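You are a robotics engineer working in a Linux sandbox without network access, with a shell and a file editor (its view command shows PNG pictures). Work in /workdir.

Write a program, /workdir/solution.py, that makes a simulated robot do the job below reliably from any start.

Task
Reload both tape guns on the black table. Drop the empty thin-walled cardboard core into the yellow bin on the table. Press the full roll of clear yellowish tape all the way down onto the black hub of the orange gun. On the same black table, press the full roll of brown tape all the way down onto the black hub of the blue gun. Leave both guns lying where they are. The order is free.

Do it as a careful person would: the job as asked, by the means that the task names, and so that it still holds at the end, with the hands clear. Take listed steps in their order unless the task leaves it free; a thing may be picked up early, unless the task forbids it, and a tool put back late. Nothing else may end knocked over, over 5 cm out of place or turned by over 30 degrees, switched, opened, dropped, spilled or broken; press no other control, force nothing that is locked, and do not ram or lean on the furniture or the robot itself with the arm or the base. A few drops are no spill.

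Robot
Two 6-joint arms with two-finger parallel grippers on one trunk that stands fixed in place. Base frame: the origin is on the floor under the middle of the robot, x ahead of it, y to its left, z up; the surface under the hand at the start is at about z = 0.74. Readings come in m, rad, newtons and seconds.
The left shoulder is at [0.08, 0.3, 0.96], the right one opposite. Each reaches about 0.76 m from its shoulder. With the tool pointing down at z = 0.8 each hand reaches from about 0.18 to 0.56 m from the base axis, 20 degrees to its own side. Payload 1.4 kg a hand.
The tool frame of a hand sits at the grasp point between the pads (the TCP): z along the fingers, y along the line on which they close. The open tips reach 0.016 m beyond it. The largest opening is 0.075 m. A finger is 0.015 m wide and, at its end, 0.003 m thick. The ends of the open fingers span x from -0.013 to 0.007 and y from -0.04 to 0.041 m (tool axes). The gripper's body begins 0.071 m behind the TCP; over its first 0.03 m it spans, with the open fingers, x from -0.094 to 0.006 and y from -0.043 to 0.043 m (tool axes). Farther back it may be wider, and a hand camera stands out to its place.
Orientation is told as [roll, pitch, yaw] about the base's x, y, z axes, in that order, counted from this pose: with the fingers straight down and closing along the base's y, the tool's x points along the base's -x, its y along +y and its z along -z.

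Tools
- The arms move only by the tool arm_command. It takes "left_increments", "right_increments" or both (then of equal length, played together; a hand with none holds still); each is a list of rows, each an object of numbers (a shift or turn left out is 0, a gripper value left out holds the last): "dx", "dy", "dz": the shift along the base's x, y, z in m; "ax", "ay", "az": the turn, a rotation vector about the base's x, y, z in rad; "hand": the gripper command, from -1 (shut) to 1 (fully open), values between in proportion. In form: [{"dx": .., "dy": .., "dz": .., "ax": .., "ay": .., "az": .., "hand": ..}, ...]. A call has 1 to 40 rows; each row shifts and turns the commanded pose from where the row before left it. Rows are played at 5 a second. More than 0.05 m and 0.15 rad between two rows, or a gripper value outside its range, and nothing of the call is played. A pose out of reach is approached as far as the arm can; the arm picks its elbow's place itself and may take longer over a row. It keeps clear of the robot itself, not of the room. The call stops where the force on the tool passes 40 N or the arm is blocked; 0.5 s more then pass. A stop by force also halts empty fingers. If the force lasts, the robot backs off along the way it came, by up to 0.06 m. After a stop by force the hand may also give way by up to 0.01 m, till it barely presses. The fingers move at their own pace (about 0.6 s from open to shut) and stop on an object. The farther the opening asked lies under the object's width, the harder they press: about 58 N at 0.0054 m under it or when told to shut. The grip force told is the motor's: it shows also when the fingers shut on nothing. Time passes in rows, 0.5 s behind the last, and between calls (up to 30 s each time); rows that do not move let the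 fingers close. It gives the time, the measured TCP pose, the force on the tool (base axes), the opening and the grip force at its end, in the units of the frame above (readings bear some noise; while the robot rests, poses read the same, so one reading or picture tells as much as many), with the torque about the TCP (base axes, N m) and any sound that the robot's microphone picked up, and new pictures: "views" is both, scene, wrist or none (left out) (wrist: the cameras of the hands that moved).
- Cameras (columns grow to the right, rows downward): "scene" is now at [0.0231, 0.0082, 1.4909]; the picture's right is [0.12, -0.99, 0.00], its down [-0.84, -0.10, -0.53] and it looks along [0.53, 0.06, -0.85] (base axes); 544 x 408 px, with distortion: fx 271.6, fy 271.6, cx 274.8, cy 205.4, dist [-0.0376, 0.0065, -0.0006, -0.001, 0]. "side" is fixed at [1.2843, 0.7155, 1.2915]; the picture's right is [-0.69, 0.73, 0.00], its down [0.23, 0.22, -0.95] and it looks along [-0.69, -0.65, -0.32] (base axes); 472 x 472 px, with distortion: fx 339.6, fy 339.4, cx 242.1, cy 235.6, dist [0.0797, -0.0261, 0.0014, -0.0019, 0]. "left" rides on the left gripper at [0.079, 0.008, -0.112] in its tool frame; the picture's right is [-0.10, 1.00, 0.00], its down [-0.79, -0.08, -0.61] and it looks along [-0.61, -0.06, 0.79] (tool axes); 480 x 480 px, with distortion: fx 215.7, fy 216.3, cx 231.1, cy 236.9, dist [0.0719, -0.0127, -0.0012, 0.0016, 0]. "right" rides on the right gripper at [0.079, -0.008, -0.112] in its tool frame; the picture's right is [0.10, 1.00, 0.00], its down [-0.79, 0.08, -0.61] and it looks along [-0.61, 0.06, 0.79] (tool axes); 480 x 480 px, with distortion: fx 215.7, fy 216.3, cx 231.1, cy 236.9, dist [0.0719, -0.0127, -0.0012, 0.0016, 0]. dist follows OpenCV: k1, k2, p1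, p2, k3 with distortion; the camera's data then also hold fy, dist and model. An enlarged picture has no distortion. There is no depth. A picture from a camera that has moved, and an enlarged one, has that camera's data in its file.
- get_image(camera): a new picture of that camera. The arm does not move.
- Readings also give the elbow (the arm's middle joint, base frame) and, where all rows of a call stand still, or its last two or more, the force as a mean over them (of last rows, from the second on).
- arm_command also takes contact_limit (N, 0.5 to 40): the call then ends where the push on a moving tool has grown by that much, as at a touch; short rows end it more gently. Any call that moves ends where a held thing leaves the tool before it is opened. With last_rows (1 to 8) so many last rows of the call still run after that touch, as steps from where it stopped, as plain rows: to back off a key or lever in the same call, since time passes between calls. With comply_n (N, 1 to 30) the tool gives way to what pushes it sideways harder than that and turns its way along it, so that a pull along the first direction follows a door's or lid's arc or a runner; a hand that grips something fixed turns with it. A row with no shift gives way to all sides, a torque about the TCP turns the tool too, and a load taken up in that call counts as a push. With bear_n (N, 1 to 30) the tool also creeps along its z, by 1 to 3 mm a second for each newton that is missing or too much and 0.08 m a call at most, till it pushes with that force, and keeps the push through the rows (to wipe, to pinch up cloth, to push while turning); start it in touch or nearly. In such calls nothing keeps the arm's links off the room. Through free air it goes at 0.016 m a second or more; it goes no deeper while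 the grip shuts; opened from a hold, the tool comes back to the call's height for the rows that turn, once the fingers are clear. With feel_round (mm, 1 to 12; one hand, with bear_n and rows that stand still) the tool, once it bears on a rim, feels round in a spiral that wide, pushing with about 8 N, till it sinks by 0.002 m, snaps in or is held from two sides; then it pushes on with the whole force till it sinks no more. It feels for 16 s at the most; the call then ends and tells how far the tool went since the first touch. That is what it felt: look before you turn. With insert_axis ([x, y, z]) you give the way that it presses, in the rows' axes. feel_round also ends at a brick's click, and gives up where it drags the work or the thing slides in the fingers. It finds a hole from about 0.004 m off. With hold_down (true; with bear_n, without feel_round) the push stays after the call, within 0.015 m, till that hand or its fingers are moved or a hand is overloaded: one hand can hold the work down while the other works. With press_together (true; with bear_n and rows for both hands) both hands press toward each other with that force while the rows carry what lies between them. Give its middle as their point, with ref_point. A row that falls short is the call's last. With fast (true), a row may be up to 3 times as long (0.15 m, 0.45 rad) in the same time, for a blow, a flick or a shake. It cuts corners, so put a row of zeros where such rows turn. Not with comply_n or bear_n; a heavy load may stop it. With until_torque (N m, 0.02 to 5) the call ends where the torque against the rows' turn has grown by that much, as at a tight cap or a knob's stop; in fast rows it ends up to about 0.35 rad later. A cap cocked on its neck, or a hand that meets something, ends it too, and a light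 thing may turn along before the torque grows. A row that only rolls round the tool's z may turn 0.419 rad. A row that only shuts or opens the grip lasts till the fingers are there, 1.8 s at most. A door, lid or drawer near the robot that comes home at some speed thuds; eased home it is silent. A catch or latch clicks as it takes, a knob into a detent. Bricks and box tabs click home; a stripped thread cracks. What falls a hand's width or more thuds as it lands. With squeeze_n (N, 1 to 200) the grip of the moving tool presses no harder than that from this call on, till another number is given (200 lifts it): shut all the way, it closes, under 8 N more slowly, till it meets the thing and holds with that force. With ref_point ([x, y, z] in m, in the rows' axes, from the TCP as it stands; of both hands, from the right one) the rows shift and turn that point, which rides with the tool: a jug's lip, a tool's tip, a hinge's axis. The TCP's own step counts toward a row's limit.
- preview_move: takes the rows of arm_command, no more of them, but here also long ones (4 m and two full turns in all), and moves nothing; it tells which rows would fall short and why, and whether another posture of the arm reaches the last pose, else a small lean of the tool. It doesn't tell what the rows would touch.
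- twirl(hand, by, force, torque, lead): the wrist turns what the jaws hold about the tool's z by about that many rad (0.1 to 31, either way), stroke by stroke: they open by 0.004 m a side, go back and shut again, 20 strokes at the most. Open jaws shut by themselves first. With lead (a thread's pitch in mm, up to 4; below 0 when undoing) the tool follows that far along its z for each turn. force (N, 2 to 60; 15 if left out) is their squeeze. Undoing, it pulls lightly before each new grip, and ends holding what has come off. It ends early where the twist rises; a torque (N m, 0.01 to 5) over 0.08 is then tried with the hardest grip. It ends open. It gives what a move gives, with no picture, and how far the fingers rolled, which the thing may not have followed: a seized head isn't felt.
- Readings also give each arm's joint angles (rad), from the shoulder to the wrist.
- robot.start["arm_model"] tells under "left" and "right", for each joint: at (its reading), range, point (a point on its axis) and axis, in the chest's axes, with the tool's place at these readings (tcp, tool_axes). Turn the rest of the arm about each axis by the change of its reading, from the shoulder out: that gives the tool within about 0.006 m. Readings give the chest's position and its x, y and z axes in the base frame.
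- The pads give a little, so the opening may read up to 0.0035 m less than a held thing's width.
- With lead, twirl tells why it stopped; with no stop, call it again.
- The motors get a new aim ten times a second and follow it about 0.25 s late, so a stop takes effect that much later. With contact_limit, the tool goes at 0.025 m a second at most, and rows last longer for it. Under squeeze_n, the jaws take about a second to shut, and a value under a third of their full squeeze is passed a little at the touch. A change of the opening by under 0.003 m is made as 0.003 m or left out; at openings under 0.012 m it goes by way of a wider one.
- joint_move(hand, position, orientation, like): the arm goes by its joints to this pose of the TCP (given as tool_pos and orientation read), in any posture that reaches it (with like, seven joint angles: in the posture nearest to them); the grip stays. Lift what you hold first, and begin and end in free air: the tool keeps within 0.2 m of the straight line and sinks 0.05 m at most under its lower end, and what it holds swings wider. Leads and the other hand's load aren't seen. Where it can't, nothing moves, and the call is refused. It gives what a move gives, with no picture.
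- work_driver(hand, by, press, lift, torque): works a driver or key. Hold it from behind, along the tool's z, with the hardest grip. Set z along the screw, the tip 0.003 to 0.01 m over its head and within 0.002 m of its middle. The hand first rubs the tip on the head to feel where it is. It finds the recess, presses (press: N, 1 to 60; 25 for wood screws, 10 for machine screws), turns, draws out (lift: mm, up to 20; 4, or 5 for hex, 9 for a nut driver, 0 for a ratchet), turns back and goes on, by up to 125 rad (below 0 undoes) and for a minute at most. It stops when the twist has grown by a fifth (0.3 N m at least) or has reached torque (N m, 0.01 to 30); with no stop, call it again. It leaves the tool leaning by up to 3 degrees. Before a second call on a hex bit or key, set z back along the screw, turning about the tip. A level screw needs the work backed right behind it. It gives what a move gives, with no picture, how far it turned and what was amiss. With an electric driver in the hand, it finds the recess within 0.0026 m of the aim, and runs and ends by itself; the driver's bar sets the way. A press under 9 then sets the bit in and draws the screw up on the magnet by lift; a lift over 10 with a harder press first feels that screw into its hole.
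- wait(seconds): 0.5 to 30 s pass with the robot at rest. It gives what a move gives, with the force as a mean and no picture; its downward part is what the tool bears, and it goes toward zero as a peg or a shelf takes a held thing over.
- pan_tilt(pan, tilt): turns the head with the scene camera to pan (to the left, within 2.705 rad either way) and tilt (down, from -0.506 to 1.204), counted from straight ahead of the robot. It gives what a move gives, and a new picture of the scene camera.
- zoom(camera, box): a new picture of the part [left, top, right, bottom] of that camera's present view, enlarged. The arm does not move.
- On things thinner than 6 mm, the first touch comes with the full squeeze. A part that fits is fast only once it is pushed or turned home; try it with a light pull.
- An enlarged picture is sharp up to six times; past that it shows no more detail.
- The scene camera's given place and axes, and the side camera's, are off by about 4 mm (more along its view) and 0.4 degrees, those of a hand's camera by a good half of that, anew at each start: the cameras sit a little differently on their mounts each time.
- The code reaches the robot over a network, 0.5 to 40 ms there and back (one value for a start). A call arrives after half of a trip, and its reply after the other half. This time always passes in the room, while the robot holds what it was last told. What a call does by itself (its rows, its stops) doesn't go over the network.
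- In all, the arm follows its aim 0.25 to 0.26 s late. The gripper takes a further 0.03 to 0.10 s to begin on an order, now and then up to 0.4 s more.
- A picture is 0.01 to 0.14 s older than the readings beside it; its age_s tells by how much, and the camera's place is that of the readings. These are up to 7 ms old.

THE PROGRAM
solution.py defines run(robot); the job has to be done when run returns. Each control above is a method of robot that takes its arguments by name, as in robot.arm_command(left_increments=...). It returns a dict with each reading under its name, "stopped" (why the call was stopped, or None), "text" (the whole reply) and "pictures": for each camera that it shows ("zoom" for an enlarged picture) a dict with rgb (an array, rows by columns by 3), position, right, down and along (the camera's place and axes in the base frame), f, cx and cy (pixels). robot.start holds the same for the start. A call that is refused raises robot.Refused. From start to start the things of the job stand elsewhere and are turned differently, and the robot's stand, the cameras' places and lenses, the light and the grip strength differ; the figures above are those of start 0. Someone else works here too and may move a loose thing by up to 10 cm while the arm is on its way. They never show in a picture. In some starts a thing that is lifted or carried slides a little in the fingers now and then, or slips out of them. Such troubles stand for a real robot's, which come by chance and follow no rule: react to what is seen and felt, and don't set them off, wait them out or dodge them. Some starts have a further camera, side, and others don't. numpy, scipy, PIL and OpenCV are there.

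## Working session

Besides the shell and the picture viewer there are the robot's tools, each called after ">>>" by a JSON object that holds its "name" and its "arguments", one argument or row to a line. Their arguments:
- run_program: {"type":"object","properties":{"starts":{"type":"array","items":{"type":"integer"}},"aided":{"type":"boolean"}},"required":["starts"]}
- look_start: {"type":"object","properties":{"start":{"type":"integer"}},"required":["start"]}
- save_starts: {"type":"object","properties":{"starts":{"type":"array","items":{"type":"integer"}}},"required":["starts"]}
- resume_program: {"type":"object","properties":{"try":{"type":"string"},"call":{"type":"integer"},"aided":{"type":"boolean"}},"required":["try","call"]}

Start 0 reads:
time_s: 0.0
left_tool_pos: [0.3981, 0.2983, 0.8857]
left_orientation: [-0.007, -0.005, -0.007]
left_wrist_force: [-0.4, 0.0, 0.2]
left_wrist_torque: [0.02, -0.03, 0.0]
left_finger_gap: 0.0751
left_grasp_force: 0.1
left_joint angles: [0.003, 0.466, 0.0, 1.625, 1.047, 1.564, -0.003]
left_elbow: [0.199, 0.2999, 1.1959]
right_tool_pos: [0.3981, -0.2995, 0.8845]
right_orientation: [-0.007, -0.003, 0.008]
right_wrist_force: [0.3, 0.0, -0.5]
right_wrist_torque: [0.03, -0.02, -0.03]
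right_finger_gap: 0.0751
right_grasp_force: 0.1
right_joint angles: [0.005, 0.468, 0.0, 1.627, 1.044, 1.578, -0.003]
right_elbow: [0.199, -0.299, 1.1962]
chest position: [-0.0001, -0.0, 0.9599]
chest axes: [[1.0, 0.0, 0.0], [0.0, 1.0, 0.0], [0.0, 0.0, 1.0]]
head pan, tilt: [0.119, 1.012]
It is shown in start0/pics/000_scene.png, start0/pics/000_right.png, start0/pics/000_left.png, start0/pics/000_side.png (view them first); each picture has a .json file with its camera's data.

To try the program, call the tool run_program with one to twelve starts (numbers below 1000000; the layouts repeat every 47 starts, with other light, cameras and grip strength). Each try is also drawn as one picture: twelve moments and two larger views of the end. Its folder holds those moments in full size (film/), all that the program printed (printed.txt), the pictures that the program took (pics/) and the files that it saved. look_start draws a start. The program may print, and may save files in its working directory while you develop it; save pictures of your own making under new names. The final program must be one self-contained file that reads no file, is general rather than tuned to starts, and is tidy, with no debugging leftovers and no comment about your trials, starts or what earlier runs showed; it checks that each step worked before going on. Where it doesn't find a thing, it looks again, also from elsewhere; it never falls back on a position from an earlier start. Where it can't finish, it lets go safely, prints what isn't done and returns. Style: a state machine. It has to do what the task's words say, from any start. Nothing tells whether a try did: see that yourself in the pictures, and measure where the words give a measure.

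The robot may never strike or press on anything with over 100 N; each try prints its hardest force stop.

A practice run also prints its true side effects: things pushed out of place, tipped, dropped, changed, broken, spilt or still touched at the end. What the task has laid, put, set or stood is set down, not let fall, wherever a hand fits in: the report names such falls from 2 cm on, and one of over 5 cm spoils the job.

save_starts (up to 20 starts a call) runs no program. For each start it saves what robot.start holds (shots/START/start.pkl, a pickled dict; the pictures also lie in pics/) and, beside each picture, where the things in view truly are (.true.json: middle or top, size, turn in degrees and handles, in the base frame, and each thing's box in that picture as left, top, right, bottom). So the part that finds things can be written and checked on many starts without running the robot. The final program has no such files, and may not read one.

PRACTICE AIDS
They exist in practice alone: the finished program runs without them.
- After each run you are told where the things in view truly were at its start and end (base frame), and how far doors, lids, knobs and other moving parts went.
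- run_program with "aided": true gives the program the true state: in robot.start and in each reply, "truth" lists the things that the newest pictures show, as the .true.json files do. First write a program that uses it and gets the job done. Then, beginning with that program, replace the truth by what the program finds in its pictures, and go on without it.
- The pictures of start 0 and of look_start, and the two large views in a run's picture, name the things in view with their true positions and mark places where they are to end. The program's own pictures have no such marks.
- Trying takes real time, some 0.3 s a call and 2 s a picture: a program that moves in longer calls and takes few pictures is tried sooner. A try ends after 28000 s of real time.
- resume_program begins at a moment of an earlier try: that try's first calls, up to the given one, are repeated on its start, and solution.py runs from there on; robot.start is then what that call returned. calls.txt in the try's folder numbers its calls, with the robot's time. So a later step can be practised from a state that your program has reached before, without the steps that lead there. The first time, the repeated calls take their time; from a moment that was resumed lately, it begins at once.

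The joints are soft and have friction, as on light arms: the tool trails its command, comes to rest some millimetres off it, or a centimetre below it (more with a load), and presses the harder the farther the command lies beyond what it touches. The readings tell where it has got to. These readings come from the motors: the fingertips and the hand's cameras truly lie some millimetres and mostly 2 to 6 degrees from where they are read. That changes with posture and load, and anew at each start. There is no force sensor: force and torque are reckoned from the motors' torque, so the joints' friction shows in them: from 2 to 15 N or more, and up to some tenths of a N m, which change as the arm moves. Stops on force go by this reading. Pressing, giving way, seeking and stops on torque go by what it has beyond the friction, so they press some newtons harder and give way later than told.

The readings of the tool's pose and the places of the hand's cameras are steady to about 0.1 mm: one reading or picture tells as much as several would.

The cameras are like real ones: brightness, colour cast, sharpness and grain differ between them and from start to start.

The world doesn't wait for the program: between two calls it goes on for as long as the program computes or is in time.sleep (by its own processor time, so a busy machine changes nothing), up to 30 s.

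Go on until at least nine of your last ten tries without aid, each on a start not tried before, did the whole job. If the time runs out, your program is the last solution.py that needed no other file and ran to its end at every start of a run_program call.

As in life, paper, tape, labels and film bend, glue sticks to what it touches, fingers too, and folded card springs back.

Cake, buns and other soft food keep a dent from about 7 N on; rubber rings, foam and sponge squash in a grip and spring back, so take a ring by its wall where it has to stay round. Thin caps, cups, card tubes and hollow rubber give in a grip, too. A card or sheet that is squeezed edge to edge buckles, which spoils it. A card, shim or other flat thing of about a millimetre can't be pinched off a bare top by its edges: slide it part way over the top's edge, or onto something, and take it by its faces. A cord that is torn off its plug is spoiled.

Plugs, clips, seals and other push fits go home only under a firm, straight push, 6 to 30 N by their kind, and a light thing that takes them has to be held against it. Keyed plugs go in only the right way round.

```bash
cd /workdir; ls -laR . | head -60; nproc; free -g; python3 -c "import cv2, scipy, numpy; print(cv2.__version__, scipy.__version__, numpy.__version__)"; python3 --version
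```

```text
.:
total 16
drwxr-xr-x  4 agent agent 4096 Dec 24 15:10 .
drwxr-xr-x 22 root  root  4096 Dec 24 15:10 ..
drwxr-xr-x  2 agent agent 4096 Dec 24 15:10 pics
drwxr-xr-x  3 agent agent 4096 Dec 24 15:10 start0

./pics:
total 8
drwxr-xr-x 2 agent agent 4096 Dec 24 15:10 .
drwxr-xr-x 4 agent agent 4096 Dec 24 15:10 ..

./start0:
total 12
drwxr-xr-x 3 agent agent 4096 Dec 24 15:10 .
drwxr-xr-x 4 agent agent 4096 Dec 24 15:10 ..
drwxr-xr-x 2 agent agent 4096 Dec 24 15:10 pics

./start0/pics:
total 1272
drwxr-xr-x 2 agent agent   4096 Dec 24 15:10 .
drwxr-xr-x 3 agent agent   4096 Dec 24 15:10 ..
-rw-r--r-- 1 agent agent    276 Jan  1  1970 000_left.json
-rw-r--r-- 1 agent agent 329002 Jan  1  1970 000_left.png
-rw-r--r-- 1 agent agent    276 Jan  1  1970 000_right.json
-rw-r--r-- 1 agent agent 283644 Jan  1  1970 000_right.png
-rw-r--r-- 1 agent agent    276 Jan  1  1970 000_scene.json
-rw-r--r-- 1 agent agent 359778 Jan  1  1970 000_scene.png
-rw-r--r-- 1 agent agent    276 Jan  1  1970 000_side.json
-rw-r--r-- 1 agent agent 297365 Jan  1  1970 000_side.png
2
               total        used        free      shared  buff/cache   available
Mem:               3           0           3           0           0           3
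Swap:              0           0           0
4.12.0 1.16.1 2.3.5
Python 3.13.15
```

View /workdir/start0/pics/000_scene.png

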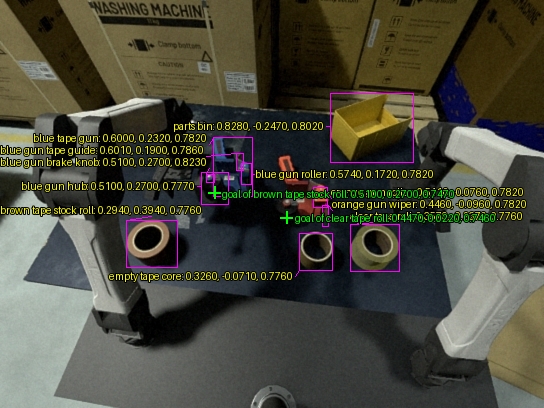

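View /workdir/start0/pics/000_right.png

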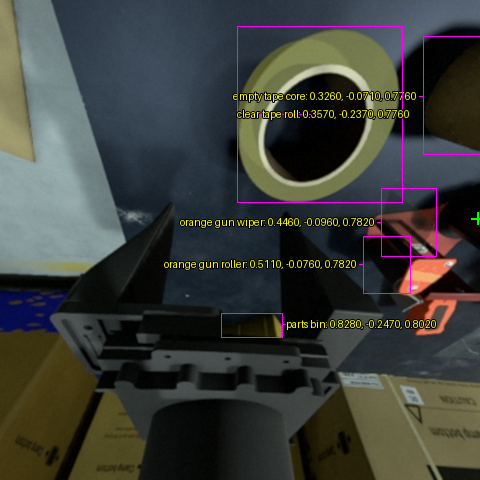

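View /workdir/start0/pics/000_left.png

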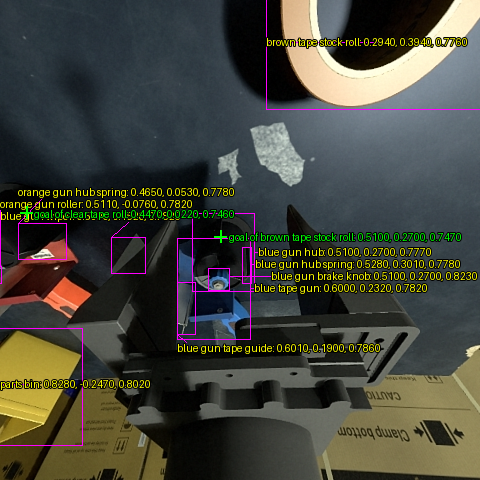

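View /workdir/start0/pics/000_side.png

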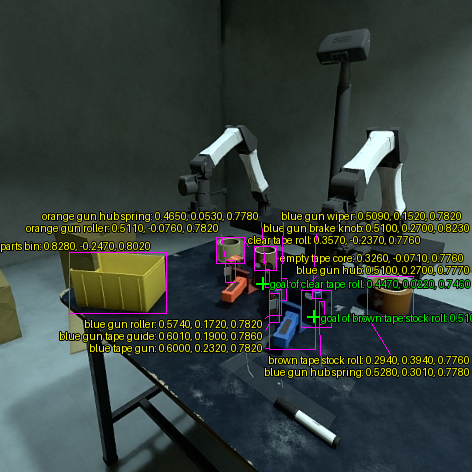

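>>> {"name": "save_starts", "arguments": {
  "starts": [0,1,2,3,4,5,6,7,8,9,10,11,12,13,14,15,16,17,18,19]
}}

```text
shots/0: start.pkl, pics/000_scene.true.json, pics/000_right.true.json, pics/000_left.true.json, pics/000_side.true.json
shots/1: start.pkl, pics/000_scene.true.json, pics/000_right.true.json, pics/000_left.true.json, pics/000_side.true.json
shots/2: start.pkl, pics/000_scene.true.json, pics/000_right.true.json, pics/000_left.true.json, pics/000_side.true.json
shots/3: start.pkl, pics/000_scene.true.json, pics/000_right.true.json, pics/000_left.true.json, pics/000_side.true.json
shots/4: start.pkl, pics/000_scene.true.json, pics/000_right.true.json, pics/000_left.true.json, pics/000_side.true.json
shots/5: start.pkl, pics/000_scene.true.json, pics/000_right.true.json, pics/000_left.true.json, pics/000_side.true.json
shots/6: start.pkl, pics/000_scene.true.json, pics/000_right.true.json, pics/000_left.true.json, pics/000_side.true.json
shots/7: start.pkl, pics/000_scene.true.json, pics/000_right.true.json, pics/000_left.true.json, pics/000_side.true.json
shots/8: start.pkl, pics/000_scene.true.json, pics/000_right.true.json, pics/000_left.true.json, pics/000_side.true.json
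shots/9: start.pkl, pics/000_scene.true.json, pics/000_right.true.json, pics/000_left.true.json, pics/000_side.true.json
shots/10: start.pkl, pics/000_scene.true.json, pics/000_right.true.json, pics/000_left.true.json, pics/000_side.true.json
shots/11: start.pkl, pics/000_scene.true.json, pics/000_right.true.json, pics/000_left.true.json, pics/000_side.true.json
shots/12: start.pkl, pics/000_scene.true.json, pics/000_right.true.json, pics/000_left.true.json, pics/000_side.true.json
shots/13: start.pkl, pics/000_scene.true.json, pics/000_right.true.json, pics/000_left.true.json, pics/000_side.true.json
shots/14: start.pkl, pics/000_scene.true.json, pics/000_right.true.json, pics/000_left.true.json, pics/000_side.true.json
shots/15: start.pkl, pics/000_scene.true.json, pics/000_right.true.json, pics/000_left.true.json, pics/000_side.true.json
shots/16: start.pkl, pics/000_scene.true.json, pics/000_right.true.json, pics/000_left.true.json, pics/000_side.true.json
shots/17: start.pkl, pics/000_scene.true.json, pics/000_right.true.json, pics/000_left.true.json, pics/000_side.true.json
shots/18: start.pkl, pics/000_scene.true.json, pics/000_right.true.json, pics/000_left.true.json, pics/000_side.true.json
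shots/19: start.pkl, pics/000_scene.true.json, pics/000_right.true.json, pics/000_left.true.json, pics/000_side.true.json
```

```bash
cd /workdir; cat start0/pics/*.json; ls -R shots | head -40
```

```text
{"position": [0.3184, 0.307, 0.997], "right": [0.1038, 0.9946, -0.006], "down": [0.7833, -0.0781, 0.6167], "along": [0.6128, -0.0687, -0.7872], "f": 215.7, "cx": 231.1, "cy": 236.9, "fy": 216.3, "dist": [0.0719, -0.0127, -0.0012, 0.0016, 0], "model": "radial", "age_s": 0.023}{"position": [0.3184, -0.3072, 0.9954], "right": [-0.107, 0.9943, -0.0066], "down": [0.7836, 0.0885, 0.615], "along": [0.612, 0.0606, -0.7885], "f": 215.7, "cx": 231.1, "cy": 236.9, "fy": 216.3, "dist": [0.0719, -0.0127, -0.0012, 0.0016, 0], "model": "radial", "age_s": 0.023}{"position": [0.0231, 0.0082, 1.4909], "right": [0.1184, -0.993, 0.0], "down": [-0.8417, -0.1004, -0.5305], "along": [0.5268, 0.0628, -0.8477], "f": 271.6, "cx": 274.8, "cy": 205.4, "fy": 271.6, "dist": [-0.0376, 0.0065, -0.0006, -0.001, 0], "model": "radial", "age_s": 0.046}{"position": [1.2843, 0.7155, 1.2915], "right": [-0.6882, 0.7255, 0.0], "down": [0.2333, 0.2213, -0.9469], "along": [-0.687, -0.6517, -0.3215], "f": 339.6, "cx": 242.1, "cy": 235.6, "fy": 339.4, "dist": [0.0797, -0.0261, 0.0014, -0.0019, 0], "model": "radial", "age_s": 0.061}shots:
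0
1
10
11
12
13
14
15
16
17
18
19
2
3
4
5
6
7
8
9

shots/0:
pics
start.pkl

shots/0/pics:
000_left.json
000_left.png
000_left.true.json
000_right.json
000_right.png
000_right.true.json
000_scene.json
000_scene.png
000_scene.true.json
000_side.json
000_side.png
000_side.true.json
```

>>> {"name": "save_starts", "arguments": {
  "starts": [20,21,22,23,24,25,26,27,28,29,30,31,32,33,34,35,36,37,38,39]
}}

```text
shots/20: start.pkl, pics/000_scene.true.json, pics/000_right.true.json, pics/000_left.true.json, pics/000_side.true.json
shots/21: start.pkl, pics/000_scene.true.json, pics/000_right.true.json, pics/000_left.true.json, pics/000_side.true.json
shots/22: start.pkl, pics/000_scene.true.json, pics/000_right.true.json, pics/000_left.true.json, pics/000_side.true.json
shots/23: start.pkl, pics/000_scene.true.json, pics/000_right.true.json, pics/000_left.true.json, pics/000_side.true.json
shots/24: start.pkl, pics/000_scene.true.json, pics/000_right.true.json, pics/000_left.true.json, pics/000_side.true.json
shots/25: start.pkl, pics/000_scene.true.json, pics/000_right.true.json, pics/000_left.true.json, pics/000_side.true.json
shots/26: start.pkl, pics/000_scene.true.json, pics/000_right.true.json, pics/000_left.true.json, pics/000_side.true.json
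shots/27: start.pkl, pics/000_scene.true.json, pics/000_right.true.json, pics/000_left.true.json, pics/000_side.true.json
shots/28: start.pkl, pics/000_scene.true.json, pics/000_right.true.json, pics/000_left.true.json, pics/000_side.true.json
shots/29: start.pkl, pics/000_scene.true.json, pics/000_right.true.json, pics/000_left.true.json, pics/000_side.true.json
shots/30: start.pkl, pics/000_scene.true.json, pics/000_right.true.json, pics/000_left.true.json, pics/000_side.true.json
shots/31: start.pkl, pics/000_scene.true.json, pics/000_right.true.json, pics/000_left.true.json, pics/000_side.true.json
shots/32: start.pkl, pics/000_scene.true.json, pics/000_right.true.json, pics/000_left.true.json, pics/000_side.true.json
shots/33: start.pkl, pics/000_scene.true.json, pics/000_right.true.json, pics/000_left.true.json, pics/000_side.true.json
shots/34: start.pkl, pics/000_scene.true.json, pics/000_right.true.json, pics/000_left.true.json, pics/000_side.true.json
shots/35: start.pkl, pics/000_scene.true.json, pics/000_right.true.json, pics/000_left.true.json, pics/000_side.true.json
shots/36: start.pkl, pics/000_scene.true.json, pics/000_right.true.json, pics/000_left.true.json, pics/000_side.true.json
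shots/37: start.pkl, pics/000_scene.true.json, pics/000_right.true.json, pics/000_left.true.json, pics/000_side.true.json
shots/38: start.pkl, pics/000_scene.true.json, pics/000_right.true.json, pics/000_left.true.json, pics/000_side.true.json
shots/39: start.pkl, pics/000_scene.true.json, pics/000_right.true.json, pics/000_left.true.json, pics/000_side.true.json
```

```bash
cd /workdir; cat shots/0/pics/000_scene.true.json; echo; cat shots/0/pics/000_side.true.json; echo; python3 -c "
import pickle
s=pickle.load(open('shots/0/start.pkl','rb'))
for k,v in s.items():
    if k=='pictures':
        for c,p in v.items(): print(c,{a:(b.shape if hasattr(b,'shape') and b.ndim>1 else b) for a,b in p.items()})
    else: print(k,v)
"
```

```text
{"time_s": 0.0, "things": [{"name": "empty tape core", "centre": [0.326, -0.071, 0.776], "size": [0.084, 0.084, 0.072], "yaw": 119.0, "tilt": 0, "foot_top_z": [0.74, 0.812], "box": [299, 233, 332, 270]}, {"name": "parts bin", "centre": [0.828, -0.247, 0.802], "size": [0.15, 0.235, 0.125], "yaw": 33.0, "tilt": 0, "foot_top_z": [0.74, 0.865], "handles": [[0.89, -0.343, 0.805]], "box": [330, 93, 413, 162]}, {"name": "clear tape roll", "centre": [0.357, -0.237, 0.776], "size": [0.116, 0.116, 0.072], "yaw": -28.0, "tilt": 0, "foot_top_z": [0.74, 0.812], "box": [350, 224, 399, 271]}, {"name": "orange tape gun hub", "top": [0.447, 0.022, 0.746], "size": [0.122, 0.122], "yaw": -90.0}, {"name": "brown tape stock roll", "centre": [0.294, 0.394, 0.776], "size": [0.112, 0.112, 0.072], "yaw": 152.0, "tilt": 0, "foot_top_z": [0.74, 0.812], "box": [126, 220, 177, 267]}, {"name": "blue tape gun hub", "top": [0.51, 0.27, 0.747], "size": [0.122, 0.122], "yaw": -90.0}, {"name": "blue gun brake knob", "centre": [0.51, 0.27, 0.823], "handles": [[0.51, 0.27,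 0.824]], "moves": "turns", "axis": [0.0, 0.0, -1.0], "pivot": [0.51, 0.27, 0.74], "now": 0.0, "shut_open": [0.0, 180.0], "box": [206, 174, 214, 182]}, {"name": "blue gun hub", "centre": [0.51, 0.27, 0.777], "moves": "turns", "axis": [0.0, 0.0, 1.0], "pivot": [0.51, 0.27, 0.74], "now": -0.1, "shut_open": [0.0, 360.0], "box": [201, 172, 228, 204]}, {"name": "blue gun hub spring", "centre": [0.528, 0.301, 0.778], "moves": "slides", "axis": [-0.5, -0.87, 0.0], "now": -0.0, "shut_open": [0.0, 0.004]}, {"name": "blue gun wiper", "centre": [0.509, 0.152, 0.782], "moves": "turns", "axis": [0.0, 0.0, -1.0], "pivot": [0.53, 0.156, 0.78], "now": -0.0, "shut_open": [-20.0, 50.0]}, {"name": "orange gun wiper", "centre": [0.446, -0.096, 0.782], "moves": "turns", "axis": [0.0, 0.0, -1.0], "pivot": [0.467, -0.092, 0.78], "now": 0.0, "shut_open": [-20.0, 50.0], "box": [322, 205, 328, 226]}, {"name": "blue gun roller", "centre": [0.574, 0.172, 0.782], "moves": "turns", "axis": [0.0, 0.0, 1.0], "pivot": [0.574, 0.172, 0.74], "now": 1.9, "shut_open": [0.0, 360.0], "box": [241, 163, 251, 184]}, {"name": "blue gun tape guide", "centre": [0.601, 0.19, 0.786], "handles": [[0.624, 0.197, 0.808]], "moves": "turns", "axis": [0.0, 0.0, 1.0], "pivot": [0.606, 0.205, 0.78], "now": -0.2, "shut_open": [0.0, 38.0], "box": [236, 153, 243, 170]}, {"name": "blue tape gun", "centre": [0.6, 0.232, 0.782], "size": [0.164, 0.241, 0.084], "yaw": -90.0, "tilt": 0, "foot_top_z": [0.74, 0.825], "box": [213, 137, 252, 196]}, {"name": "orange gun roller", "centre": [0.511, -0.076, 0.782], "moves": "turns", "axis": [0.0, 0.0, 1.0], "pivot": [0.511, -0.076, 0.74], "now": -0.0, "shut_open": [0.0, 360.0], "box": [313, 187, 327, 207]}, {"name": "orange gun hub spring", "centre": [0.465, 0.053, 0.778], "moves": "slides",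 "axis": [-0.5, -0.87, 0.0], "now": -0.0, "shut_open": [0.0, 0.004]}]}
{"time_s": 0.0, "things": [{"name": "empty tape core", "centre": [0.326, -0.071, 0.776], "size": [0.084, 0.084, 0.072], "yaw": 119.0, "tilt": 0, "foot_top_z": [0.74, 0.812], "box": [254, 246, 276, 270]}, {"name": "parts bin", "centre": [0.828, -0.247, 0.802], "size": [0.15, 0.235, 0.125], "yaw": 33.0, "tilt": 0, "foot_top_z": [0.74, 0.865], "handles": [[0.89, -0.343, 0.805]], "box": [69, 252, 166, 313]}, {"name": "clear tape roll", "centre": [0.357, -0.237, 0.776], "size": [0.116, 0.116, 0.072], "yaw": -28.0, "tilt": 0, "foot_top_z": [0.74, 0.812], "box": [216, 237, 244, 263]}, {"name": "orange tape gun hub", "top": [0.447, 0.022, 0.746], "size": [0.122, 0.122], "yaw": -90.0}, {"name": "brown tape stock roll", "centre": [0.294, 0.394, 0.776], "size": [0.112, 0.112, 0.072], "yaw": 152.0, "tilt": 0, "foot_top_z": [0.74, 0.812], "box": [367, 276, 413, 316]}, {"name": "blue tape gun hub", "top": [0.51, 0.27, 0.747], "size": [0.122, 0.122], "yaw": -90.0}, {"name": "blue gun brake knob", "centre": [0.51, 0.27, 0.823], "handles": [[0.51, 0.27, 0.824]], "moves": "turns", "axis": [0.0, 0.0, -1.0], "pivot": [0.51, 0.27, 0.74], "now": 0.0, "shut_open": [0.0, 180.0], "box": [312, 289, 321, 298]}, {"name": "blue gun hub", "centre": [0.51, 0.27, 0.777], "moves": "turns", "axis": [0.0, 0.0, 1.0], "pivot": [0.51, 0.27, 0.74], "now": -0.1, "shut_open": [0.0, 360.0], "box": [301, 290, 331, 327]}, {"name": "blue gun hub spring", "centre": [0.528, 0.301, 0.778], "moves": "slides", "axis": [-0.5, -0.87, 0.0], "now": -0.0, "shut_open": [0.0, 0.004], "box": [319, 301, 324, 324]}, {"name": "blue gun wiper", "centre": [0.509, 0.152, 0.782], "moves": "turns", "axis": [0.0, 0.0, -1.0], "pivot": [0.53, 0.156, 0.78], "now": -0.0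, "shut_open": [-20.0, 50.0], "box": [281, 278, 286, 300]}, {"name": "orange gun wiper", "centre": [0.446, -0.096, 0.782], "moves": "turns", "axis": [0.0, 0.0, -1.0], "pivot": [0.467, -0.092, 0.78], "now": 0.0, "shut_open": [-20.0, 50.0]}, {"name": "blue gun roller", "centre": [0.574, 0.172, 0.782], "moves": "turns", "axis": [0.0, 0.0, 1.0], "pivot": [0.574, 0.172, 0.74], "now": 1.9, "shut_open": [0.0, 360.0], "box": [269, 289, 281, 315]}, {"name": "blue gun tape guide", "centre": [0.601, 0.19, 0.786], "handles": [[0.624, 0.197, 0.808]], "moves": "turns", "axis": [0.0, 0.0, 1.0], "pivot": [0.606, 0.205, 0.78], "now": -0.2, "shut_open": [0.0, 38.0], "box": [269, 293, 279, 322]}, {"name": "blue tape gun", "centre": [0.6, 0.232, 0.782], "size": [0.164, 0.241, 0.084], "yaw": -90.0, "tilt": 0, "foot_top_z": [0.74, 0.825], "box": [269, 282, 315, 349]}, {"name": "orange gun roller", "centre": [0.511, -0.076, 0.782], "moves": "turns", "axis": [0.0, 0.0, 1.0], "pivot": [0.511, -0.076, 0.74], "now": -0.0, "shut_open": [0.0, 360.0], "box": [225, 260, 235, 282]}, {"name": "orange gun hub spring", "centre": [0.465, 0.053, 0.778], "moves": "slides", "axis": [-0.5, -0.87, 0.0], "now": -0.0, "shut_open": [0.0, 0.004], "box": [265, 269, 269, 287]}]}
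stopped None
text time_s: 0.0
left_tool_pos: [0.3981, 0.2983, 0.8857]
left_orientation: [-0.007, -0.005, -0.007]
left_wrist_force: [-0.4, 0.0, 0.2]
left_wrist_torque: [0.02, -0.03, 0.0]
left_finger_gap: 0.0751
left_grasp_force: 0.1
left_joint angles: [0.003, 0.466, 0.0, 1.625, 1.047, 1.564, -0.003]
left_elbow: [0.199, 0.2999, 1.1959]
right_tool_pos: [0.3981, -0.2995, 0.8845]
right_orientation: [-0.007, -0.003, 0.008]
right_wrist_force: [0.3, 0.0, -0.5]
right_wrist_torque: [0.03, -0.02, -0.03]
right_finger_gap: 0.0751
right_grasp_force: 0.1
right_joint angles: [0.005, 0.468, 0.0, 1.627, 1.044, 1.578, -0.003]
right_elbow: [0.199, -0.299, 1.1962]
chest position: [-0.0001, -0.0, 0.9599]
chest axes: [[1.0, 0.0, 0.0], [0.0, 1.0, 0.0], [0.0, 0.0, 1.0]]
head pan, tilt: [0.119, 1.012]
time_s 0.0
left_tool_pos [0.3981, 0.2983, 0.8857]
left_orientation [-0.007, -0.005, -0.007]
left_wrist_force [-0.4, 0.0, 0.2]
left_wrist_torque [0.02, -0.03, 0.0]
left_finger_gap 0.0751
left_grasp_force 0.1
left_joint angles [0.003, 0.466, 0.0, 1.625, 1.047, 1.564, -0.003]
left_elbow [0.199, 0.2999, 1.1959]
right_tool_pos [0.3981, -0.2995, 0.8845]
right_orientation [-0.007, -0.003, 0.008]
right_wrist_force [0.3, 0.0, -0.5]
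right_wrist_torque [0.03, -0.02, -0.03]
right_finger_gap 0.0751
right_grasp_force 0.1
right_joint angles [0.005, 0.468, 0.0, 1.627, 1.044, 1.578, -0.003]
right_elbow [0.199, -0.299, 1.1962]
chest position [-0.0001, -0.0, 0.9599]
chest axes [[1.0, 0.0, 0.0], [0.0, 1.0, 0.0], [0.0, 0.0, 1.0]]
head pan, tilt [0.119, 1.012]
scene {'position': array([0.0231, 0.0082, 1.4909]), 'right': array([ 0.1184, -0.993 ,  0.    ]), 'down': array([-0.8417, -0.1004, -0.5305]), 'along': array([ 0.5268,  0.0628, -0.8477]), 'f': 271.6, 'cx': 274.8, 'cy': 205.4, 'fy': 271.6, 'dist': array([-0.0376,  0.0065, -0.0006, -0.001 ,  0.    ]), 'model': 'radial', 'age_s': 0.046, 'rgb': (408, 544, 3)}
right {'position': array([ 0.3184, -0.3072,  0.9954]), 'right': array([-0.107 ,  0.9943, -0.0066]), 'down': array([0.7836, 0.0885, 0.615 ]), 'along': array([ 0.612 ,  0.0606, -0.7885]), 'f': 215.7, 'cx': 231.1, 'cy': 236.9, 'fy': 216.3, 'dist': array([ 0.0719, -0.0127, -0.0012,  0.0016,  0.    ]), 'model': 'radial', 'age_s': 0.023, 'rgb': (480, 480, 3)}
left {'position': array([0.3184, 0.307 , 0.997 ]), 'right': array([ 0.1038,  0.9946, -0.006 ]), 'down': array([ 0.7833, -0.0781,  0.6167]), 'along': array([ 0.6128, -0.0687, -0.7872]), 'f': 215.7, 'cx': 231.1, 'cy': 236.9, 'fy': 216.3, 'dist': array([ 0.0719, -0.0127, -0.0012,  0.0016,  0.    ]), 'model': 'radial', 'age_s': 0.023, 'rgb': (480, 480, 3)}
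side {'position': array([1.2843, 0.7155, 1.2915]), 'right': array([-0.6882,  0.7255,  0.    ]), 'down': array([ 0.2333,  0.2213, -0.9469]), 'along': array([-0.687 , -0.6517, -0.3215]), 'f': 339.6, 'cx': 242.1, 'cy': 235.6, 'fy': 339.4, 'dist': array([ 0.0797, -0.0261,  0.0014, -0.0019,  0.    ]), 'model': 'radial', 'age_s': 0.061, 'rgb': (472, 472, 3)}
arm_model {'left': {'at': [0.00279, 0.46583, 0.0, 1.6249, 1.0465, 1.56451, -0.00419], 'range': [[-2.58309, 3.01942], [-1.53589, 2.05949], [0.0, 0.0], [0.03491, 3.05433], [-1.53589, 1.53589], [0.03491, 3.10669], [-2.05949, 2.05949]], 'point': [[0.06, 0.3, -0.0409], [0.08, 0.2999, 0.0], [0.08, 0.2999, 0.0], [0.1986, 0.2996, 0.2359], [0.441, 0.2989, 0.1663], [0.4808, 0.2988, 0.0924], [0.4415, 0.2987, 0.057]], 'axis': [[0.0, 0.0, -1.0], [0.0028, 1.0, 0.0], [0.0, 0.0, 0.0], [0.0028, 1.0, 0.0], [0.0028, 1.0, 0.0], [1.0, -0.0028, 0.0044], [-0.0044, 0.0062, 1.0]], 'slides': [False, False, False, False, False, False, False], 'tcp': [0.3981, 0.2982, -0.0742], 'tool_axes': [[-1.0, 0.0071, -0.0044], [0.0071, 1.0, -0.0062], [0.0044, -0.0062, -1.0]]}, 'right': {'at': [0.00489, 0.46757, 0.0, 1.62752, 1.04283, 1.5769, -0.00436], 'range': [[-2.58309, 3.01942], [-1.53589, 2.05949], [0.0, 0.0], [0.03491, 3.05433], [-1.53589, 1.53589], [0.03491, 3.10669], [-2.05949, 2.05949]], 'point': [[0.06, -0.3, -0.0409], [0.08, -0.2999, 0.0], [0.08, -0.2999, 0.0], [0.199, -0.2993, 0.2357], [0.4411, -0.2981, 0.165], [0.4809, -0.298, 0.0911], [0.4415, -0.2984, 0.0557]], 'axis': [[0.0, 0.0, 1.0], [-0.0048, 1.0, 0.0], [0.0, 0.0, 0.0], [-0.0048, 1.0, 0.0], [-0.0048, 1.0, 0.0], [-1.0, -0.0048, -0.0037], [0.0037, -0.0062, -1.0]], 'slides': [False, False, False, False, False, False, False], 'tcp': [0.398, -0.2996, -0.0755], 'tool_axes': [[-1.0, -0.0092, -0.0036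], [-0.0092, 0.9999, -0.0062], [0.0037, -0.0062, -1.0]]}}
```

>>> {"name": "save_starts", "arguments": {
  "starts": [40,41,42,43,44,45,46]
}}

```text
shots/40: start.pkl, pics/000_scene.true.json, pics/000_right.true.json, pics/000_left.true.json, pics/000_side.true.json
shots/41: start.pkl, pics/000_scene.true.json, pics/000_right.true.json, pics/000_left.true.json, pics/000_side.true.json
shots/42: start.pkl, pics/000_scene.true.json, pics/000_right.true.json, pics/000_left.true.json, pics/000_side.true.json
shots/43: start.pkl, pics/000_scene.true.json, pics/000_right.true.json, pics/000_left.true.json, pics/000_side.true.json
shots/44: start.pkl, pics/000_scene.true.json, pics/000_right.true.json, pics/000_left.true.json, pics/000_side.true.json
shots/45: start.pkl, pics/000_scene.true.json, pics/000_right.true.json, pics/000_left.true.json, pics/000_side.true.json
shots/46: start.pkl, pics/000_scene.true.json, pics/000_right.true.json, pics/000_left.true.json, pics/000_side.true.json
```

```bash
cd /workdir; cat > tab.py <<'E'
import json,glob,pickle
for s in range(47):
    T={}
    for f in glob.glob(f'shots/{s}/pics/*.true.json'):
        for t in json.load(open(f))['things']: T[t['name']]=t
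    st=pickle.load(open(f'shots/{s}/start.pkl','rb'))
    def g(n):
        t=T.get(n)
        if not t: return '   --   '
        c=t.get('centre',t.get('top'))
        return '(%.3f %6.3f %.3f|%4.0f)'%(*c,t.get('yaw',0))
    print(s,*[g(n) for n in ['empty tape core','clear tape roll','brown tape stock roll','orange tape gun hub','blue tape gun hub','parts bin']], list(st['pictures']).__len__(), st['left_tool_pos'], st['head pan, tilt'])
names=set()
for f in glob.glob(f'shots/*/pics/*.true.json'):
    for t in json.load(open(f))['things']: names.add((t['name'],str(t.get('size'))))
for n in sorted(names): print(n)
E
sleep 20; python3 tab.py
```

```text
0 (0.326 -0.071 0.776| 119) (0.357 -0.237 0.776| -28) (0.294  0.394 0.776| 152) (0.447  0.022 0.746| -90) (0.510  0.270 0.747| -90) (0.828 -0.247 0.802|  33) 4 [0.3981, 0.2983, 0.8857] [0.119, 1.012]
1 (0.279 -0.319 0.776|-147) (0.425 -0.373 0.776| -82) (0.319  0.350 0.776| 164) (0.497 -0.078 0.746| -90)    --    (0.704 -0.351 0.802| -30) 4 [0.3953, 0.3001, 0.8857] [-0.017, 0.969]
2 (0.285 -0.122 0.776|-115) (0.541 -0.312 0.776|-131) (0.391  0.465 0.776| 111) (0.447 -0.078 0.746| -90) (0.510  0.170 0.747| -90) (0.804 -0.381 0.802| 108) 4 [0.3932, 0.301, 0.8908] [0.131, 1.052]
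3 (0.320  0.013 0.776|  47) (0.529 -0.219 0.776| 118) (0.284  0.388 0.776| 168) (0.447  0.022 0.746| -90) (0.510  0.270 0.747| -90) (0.779 -0.337 0.802| -86) 4 [0.397, 0.2973, 0.8852] [0.049, 1.059]
4 (0.315 -0.359 0.776| -73) (0.621 -0.437 0.776| -99) (0.398  0.290 0.776| -11) (0.497 -0.128 0.746| -90) (0.560  0.120 0.747| -90) (0.795 -0.394 0.802| 170) 4 [0.3976, 0.2996, 0.8846] [-0.138, 0.935]
5 (0.284 -0.124 0.776|-167) (0.429 -0.341 0.776|  -5) (0.376  0.442 0.776|-104) (0.447 -0.078 0.746| -90) (0.510  0.170 0.747| -90) (0.800 -0.380 0.802| 165) 4 [0.3965, 0.2996, 0.8873] [0.187, 1.0]
6 (0.368 -0.288 0.776|-113) (0.524 -0.491 0.776| 168) (0.338  0.238 0.776|-115) (0.497 -0.128 0.746| -90) (0.560  0.120 0.747| -90) (0.769 -0.384 0.802| 102) 4 [0.3975, 0.3031, 0.8853] [-0.197, 1.002]
7 (0.234 -0.182 0.776|-155) (0.359 -0.452 0.776|  50) (0.511  0.346 0.776| 132) (0.447 -0.128 0.746| -90) (0.510  0.120 0.747| -90) (0.650 -0.410 0.802|  38) 4 [0.3955, 0.3036, 0.8848] [-0.187, 0.934]
8 (0.269 -0.136 0.776|  72) (0.529 -0.275 0.776| -42) (0.423  0.506 0.776| 131) (0.497 -0.028 0.746| -90) (0.560  0.220 0.747| -90) (0.797 -0.384 0.802| -99) 4 [0.398, 0.2965, 0.8849] [0.25, 1.082]
9 (0.327 -0.269 0.776| -10) (0.531 -0.355 0.776|-131) (0.343  0.319 0.776|-104) (0.447 -0.128 0.746| -90) (0.510  0.120 0.747| -90) (0.714 -0.393 0.802|  -3) 4 [0.3959, 0.299, 0.8863] [0.028, 0.827]
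10 (0.269 -0.230 0.776| -92) (0.451 -0.291 0.776|-167) (0.392  0.417 0.776|-133) (0.497 -0.028 0.746| -90) (0.560  0.220 0.747| -90) (0.805 -0.298 0.802|  89) 4 [0.3994, 0.3004, 0.8848] [0.168, 0.923]
11 (0.340 -0.213 0.776| -38) (0.243 -0.364 0.776|   5) (0.672  0.178 0.776|  43) (0.473 -0.230 0.746|-135) (0.693 -0.099 0.747|-135) (0.558 -0.705 0.802| -87) 4 [0.3977, 0.2996, 0.8848] [-0.353, 1.044]
12 (0.266 -0.125 0.776|  64) (0.459 -0.438 0.776| -73) (0.430  0.325 0.776| -16) (0.497 -0.128 0.746| -90) (0.560  0.120 0.747| -90) (0.717 -0.407 0.802|  -5) 4 [0.3986, 0.3031, 0.8855] [-0.147, 0.908]
13 (0.346 -0.118 0.776| -82) (0.548 -0.307 0.776| -81) (0.339  0.322 0.776|-165) (0.497 -0.028 0.746| -90) (0.560  0.220 0.747| -90) (0.812 -0.329 0.802|-129) 4 [0.3971, 0.298, 0.8851] [0.117, 0.833]
14 (0.223 -0.120 0.776|  60) (0.234 -0.517 0.776|  79) (0.639  0.024 0.776| -10) (0.473 -0.230 0.746|-135) (0.693 -0.099 0.747|-135) (0.588 -0.674 0.802| -68) 4 [0.3987, 0.3005, 0.8849] [-0.314, 0.953]
15 (0.249 -0.138 0.776|  53) (0.537 -0.245 0.776| -81) (0.391  0.339 0.776|-167) (0.497 -0.028 0.746| -90) (0.560  0.220 0.747| -90) (0.809 -0.284 0.802|-104) 4 [0.3977, 0.2991, 0.8854] [0.204, 1.133]
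16 (0.252 -0.164 0.776|-144) (0.450 -0.379 0.776| -90) (0.449  0.332 0.776|-148) (0.447 -0.178 0.746| -90) (0.510  0.070 0.747| -90) (0.736 -0.426 0.802| -71) 4 [0.3976, 0.3015, 0.8849] [-0.126, 1.077]
17 (0.325 -0.205 0.776|-138) (0.544 -0.327 0.776| -91) (0.297  0.349 0.776| -26) (0.447 -0.078 0.746| -90) (0.510  0.170 0.747| -90) (0.814 -0.287 0.802|  43) 4 [0.3987, 0.3002, 0.8848] [0.049, 0.902]
18 (0.295 -0.296 0.776|-129) (0.498 -0.492 0.776|   5) (0.355  0.187 0.776| 177) (0.497 -0.128 0.746| -90) (0.560  0.120 0.747| -90) (0.751 -0.482 0.802| 165) 4 [0.3984, 0.3013, 0.8852] [-0.192, 0.878]
19 (0.342 -0.308 0.776| 175) (0.437 -0.482 0.776| 146) (0.273  0.363 0.776|-141) (0.447 -0.128 0.746| -90) (0.510  0.120 0.747| -90) (0.815 -0.340 0.802| 129) 4 [0.3987, 0.2994, 0.8856] [-0.007, 0.99]
20 (0.306 -0.005 0.776|  52) (0.471 -0.350 0.776|  17) (0.362  0.339 0.776|   9) (0.447  0.022 0.746| -90) (0.510  0.270 0.747| -90) (0.810 -0.284 0.802| -87) 4 [0.3933, 0.3022, 0.8884] [-0.023, 0.852]
21 (0.280 -0.166 0.776|-158) (0.423 -0.310 0.776|   9) (0.266  0.411 0.776|  -9) (0.447  0.022 0.746| -90)    --    (0.756 -0.331 0.802|  63) 4 [0.4002, 0.2981, 0.8854] [0.192, 1.025]
22 (0.256 -0.107 0.776| -80) (0.422 -0.415 0.776|-148) (0.309  0.453 0.776|-159) (0.447 -0.078 0.746| -90) (0.510  0.170 0.747| -90) (0.823 -0.287 0.802| 149) 4 [0.3975, 0.2973, 0.8882] [0.044, 0.948]
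23 (0.279 -0.322 0.776| -94) (0.465 -0.370 0.776| -20) (0.517  0.392 0.776|  61) (0.447 -0.078 0.746| -90) (0.510  0.170 0.747| -90) (0.835 -0.262 0.802|  98) 4 [0.3992, 0.3037, 0.8847] [-0.042, 0.892]
24 (0.297 -0.154 0.776|-169) (0.509 -0.313 0.776| -26) (0.337  0.413 0.776|  -5) (0.497 -0.028 0.746| -90) (0.560  0.220 0.747| -90) (0.760 -0.382 0.802|-178) 4 [0.3974, 0.3032, 0.8851] [0.07, 0.941]
25 (0.314 -0.302 0.776| 143) (0.480 -0.444 0.776| -10) (0.437  0.282 0.776| 142) (0.497 -0.128 0.746| -90) (0.560  0.120 0.747| -90) (0.765 -0.439 0.802|  -2) 4 [0.3977, 0.3018, 0.8845] [-0.038, 0.956]
26 (0.348 -0.191 0.776|  -8) (0.347 -0.405 0.776| -46) (0.546  0.272 0.776|  33) (0.447 -0.128 0.746| -90) (0.510  0.120 0.747| -90) (0.679 -0.482 0.802| 146) 4 [0.3975, 0.2969, 0.8853] [-0.134, 1.075]
27 (0.222 -0.423 0.776|   4) (0.402 -0.463 0.776|-117) (0.507  0.339 0.776|-141) (0.447 -0.178 0.746| -90) (0.510  0.070 0.747| -90) (0.731 -0.501 0.802|  69) 4 [0.3965, 0.2993, 0.8849] [-0.08, 1.03]
28 (0.250 -0.204 0.776|-101) (0.386 -0.385 0.776| -31) (0.498  0.277 0.776|  18) (0.497 -0.128 0.746| -90)    --    (0.801 -0.362 0.802|  86) 4 [0.3969, 0.3007, 0.8852] [-0.134, 1.031]
29 (0.311 -0.150 0.776| 158) (0.457 -0.442 0.776| 147) (0.354  0.321 0.776|  60) (0.447 -0.078 0.746| -90) (0.510  0.170 0.747| -90) (0.818 -0.218 0.802| 157) 4 [0.3968, 0.3011, 0.8852] [-0.136, 1.007]
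30 (0.310 -0.138 0.776|  68) (0.461 -0.378 0.776|-130) (0.363  0.420 0.776|-175) (0.447 -0.078 0.746| -90) (0.510  0.170 0.747| -90) (0.782 -0.400 0.802|-129) 4 [0.3966, 0.2993, 0.8855] [0.044, 1.045]
31 (0.364 -0.061 0.776|  24) (0.459 -0.295 0.776| 159) (0.368  0.429 0.776| -51) (0.497 -0.028 0.746| -90) (0.560  0.220 0.747| -90) (0.801 -0.361 0.802|  19) 4 [0.3976, 0.3011, 0.8852] [0.089, 0.85]
32 (0.319 -0.138 0.776|  53) (0.423 -0.418 0.776| 159) (0.492  0.367 0.776| 175) (0.447 -0.128 0.746| -90) (0.510  0.120 0.747| -90) (0.725 -0.401 0.802|  99) 4 [0.3946, 0.3011, 0.8921] [-0.178, 0.853]
33 (0.249 -0.126 0.776| -26) (0.516 -0.274 0.776|-174) (0.523  0.291 0.776| 172) (0.497 -0.078 0.746| -90) (0.560  0.170 0.747| -90) (0.747 -0.319 0.802| -84) 4 [0.3972, 0.3006, 0.8858] [0.105, 0.958]
34 (0.243 -0.217 0.776| 126) (0.466 -0.338 0.776|-112) (0.340  0.492 0.776|  50) (0.497 -0.028 0.746| -90) (0.560  0.220 0.747| -90) (0.743 -0.403 0.802| 170) 4 [0.3931, 0.2976, 0.8901] [0.063, 1.044]
35 (0.260  0.007 0.776| 157) (0.421 -0.293 0.776|  67) (0.447  0.462 0.776| -55) (0.447  0.022 0.746| -90) (0.510  0.270 0.747| -90) (0.817 -0.282 0.802|  76) 4 [0.3971, 0.3008, 0.8852] [0.136, 1.082]
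36 (0.303 -0.161 0.776|  23) (0.489 -0.433 0.776|  52) (0.333  0.250 0.776| -51) (0.497 -0.128 0.746| -90) (0.560  0.120 0.747| -90) (0.747 -0.427 0.802|  74) 4 [0.3983, 0.3027, 0.8853] [-0.157, 1.045]
37 (0.243 -0.171 0.776| 135) (0.473 -0.281 0.776| -63) (0.510  0.455 0.776| -83) (0.447  0.022 0.746| -90)    --    (0.795 -0.307 0.802|  58) 4 [0.3962, 0.2979, 0.8863] [-0.103, 0.979]
38 (0.319 -0.078 0.776|-103) (0.533 -0.180 0.776|  96) (0.470  0.450 0.776| -67) (0.447  0.022 0.746| -90) (0.510  0.270 0.747| -90) (0.760 -0.341 0.802| -38) 4 [0.3974, 0.3008, 0.8846] [0.108, 0.869]
39 (0.232 -0.214 0.776|-154) (0.462 -0.468 0.776|-151) (0.423  0.283 0.776|   8) (0.447 -0.178 0.746| -90) (0.510  0.070 0.747| -90) (0.664 -0.528 0.802| -14) 4 [0.3978, 0.2997, 0.8856] [-0.143, 1.025]
40 (0.285 -0.147 0.776|  88) (0.520 -0.407 0.776| -84) (0.408  0.370 0.776| -85) (0.447 -0.078 0.746| -90) (0.510  0.170 0.747| -90) (0.793 -0.323 0.802|  -9) 4 [0.3975, 0.3032, 0.886] [0.005, 0.887]
41 (0.271 -0.105 0.776|-107) (0.548 -0.199 0.776| -53) (0.326  0.554 0.776| -19) (0.447  0.022 0.746| -90) (0.510  0.270 0.747| -90) (0.822 -0.262 0.802|   5) 4 [0.395, 0.3026, 0.8871] [0.288, 1.124]
42 (0.301 -0.068 0.776|  95) (0.514 -0.348 0.776| 155) (0.453  0.380 0.776| -46) (0.497 -0.028 0.746| -90) (0.560  0.220 0.747| -90) (0.757 -0.369 0.802|  18) 4 [0.3968, 0.2991, 0.885] [0.145, 1.101]
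43 (0.333 -0.112 0.776| 161) (0.467 -0.425 0.776| -85) (0.490  0.368 0.776| -70) (0.447 -0.078 0.746| -90) (0.510  0.170 0.747| -90) (0.782 -0.205 0.802|  16) 4 [0.3975, 0.2979, 0.8852] [0.031, 0.817]
44 (0.250 -0.230 0.776|-154) (0.381 -0.407 0.776| 136) (0.503  0.440 0.776|-170) (0.497 -0.128 0.746| -90) (0.560  0.120 0.747| -90) (0.647 -0.442 0.802| 104) 4 [0.3982, 0.2962, 0.8851] [-0.077, 0.983]
45 (0.239 -0.256 0.776| 161) (0.507 -0.458 0.776|-153) (0.556  0.277 0.776|   3) (0.497 -0.128 0.746| -90) (0.560  0.120 0.747| -90) (0.749 -0.446 0.802| 123) 4 [0.3986, 0.3021, 0.8857] [-0.162, 0.979]
46 (0.289 -0.287 0.776|  66) (0.493 -0.526 0.776| -60) (0.438  0.311 0.776| 138) (0.497 -0.178 0.746| -90) (0.560  0.070 0.747| -90) (0.727 -0.449 0.802|  94) 4 [0.3981, 0.3019, 0.885] [-0.103, 0.881]
('blue gun brake knob', 'None')
('blue gun hub', 'None')
('blue gun hub spring', 'None')
('blue gun roller', 'None')
('blue gun tape guide', 'None')
('blue gun wiper', 'None')
('blue tape gun', '[0.164, 0.241, 0.084]')
('blue tape gun hub', '[0.122, 0.122]')
('brown tape stock roll', '[0.112, 0.112, 0.072]')
('clear tape end', 'None')
('clear tape roll', '[0.116, 0.116, 0.072]')
('eighth clear tape length', 'None')
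('empty tape core', '[0.084, 0.084, 0.072]')
('fifth clear tape length', 'None')
('first clear tape length', 'None')
('fourth clear tape length', 'None')
('orange gun brake knob', 'None')
('orange gun hub', 'None')
('orange gun hub spring', 'None')
('orange gun roller', 'None')
('orange gun tape guide', 'None')
('orange gun wiper', 'None')
('orange tape gun', '[0.164, 0.241, 0.084]')
('orange tape gun hub', '[0.122, 0.122]')
('parts bin', '[0.15, 0.235, 0.125]')
('second clear tape length', 'None')
('seventh clear tape length', 'None')
('sixth clear tape length', 'None')
('third clear tape length', 'None')
```

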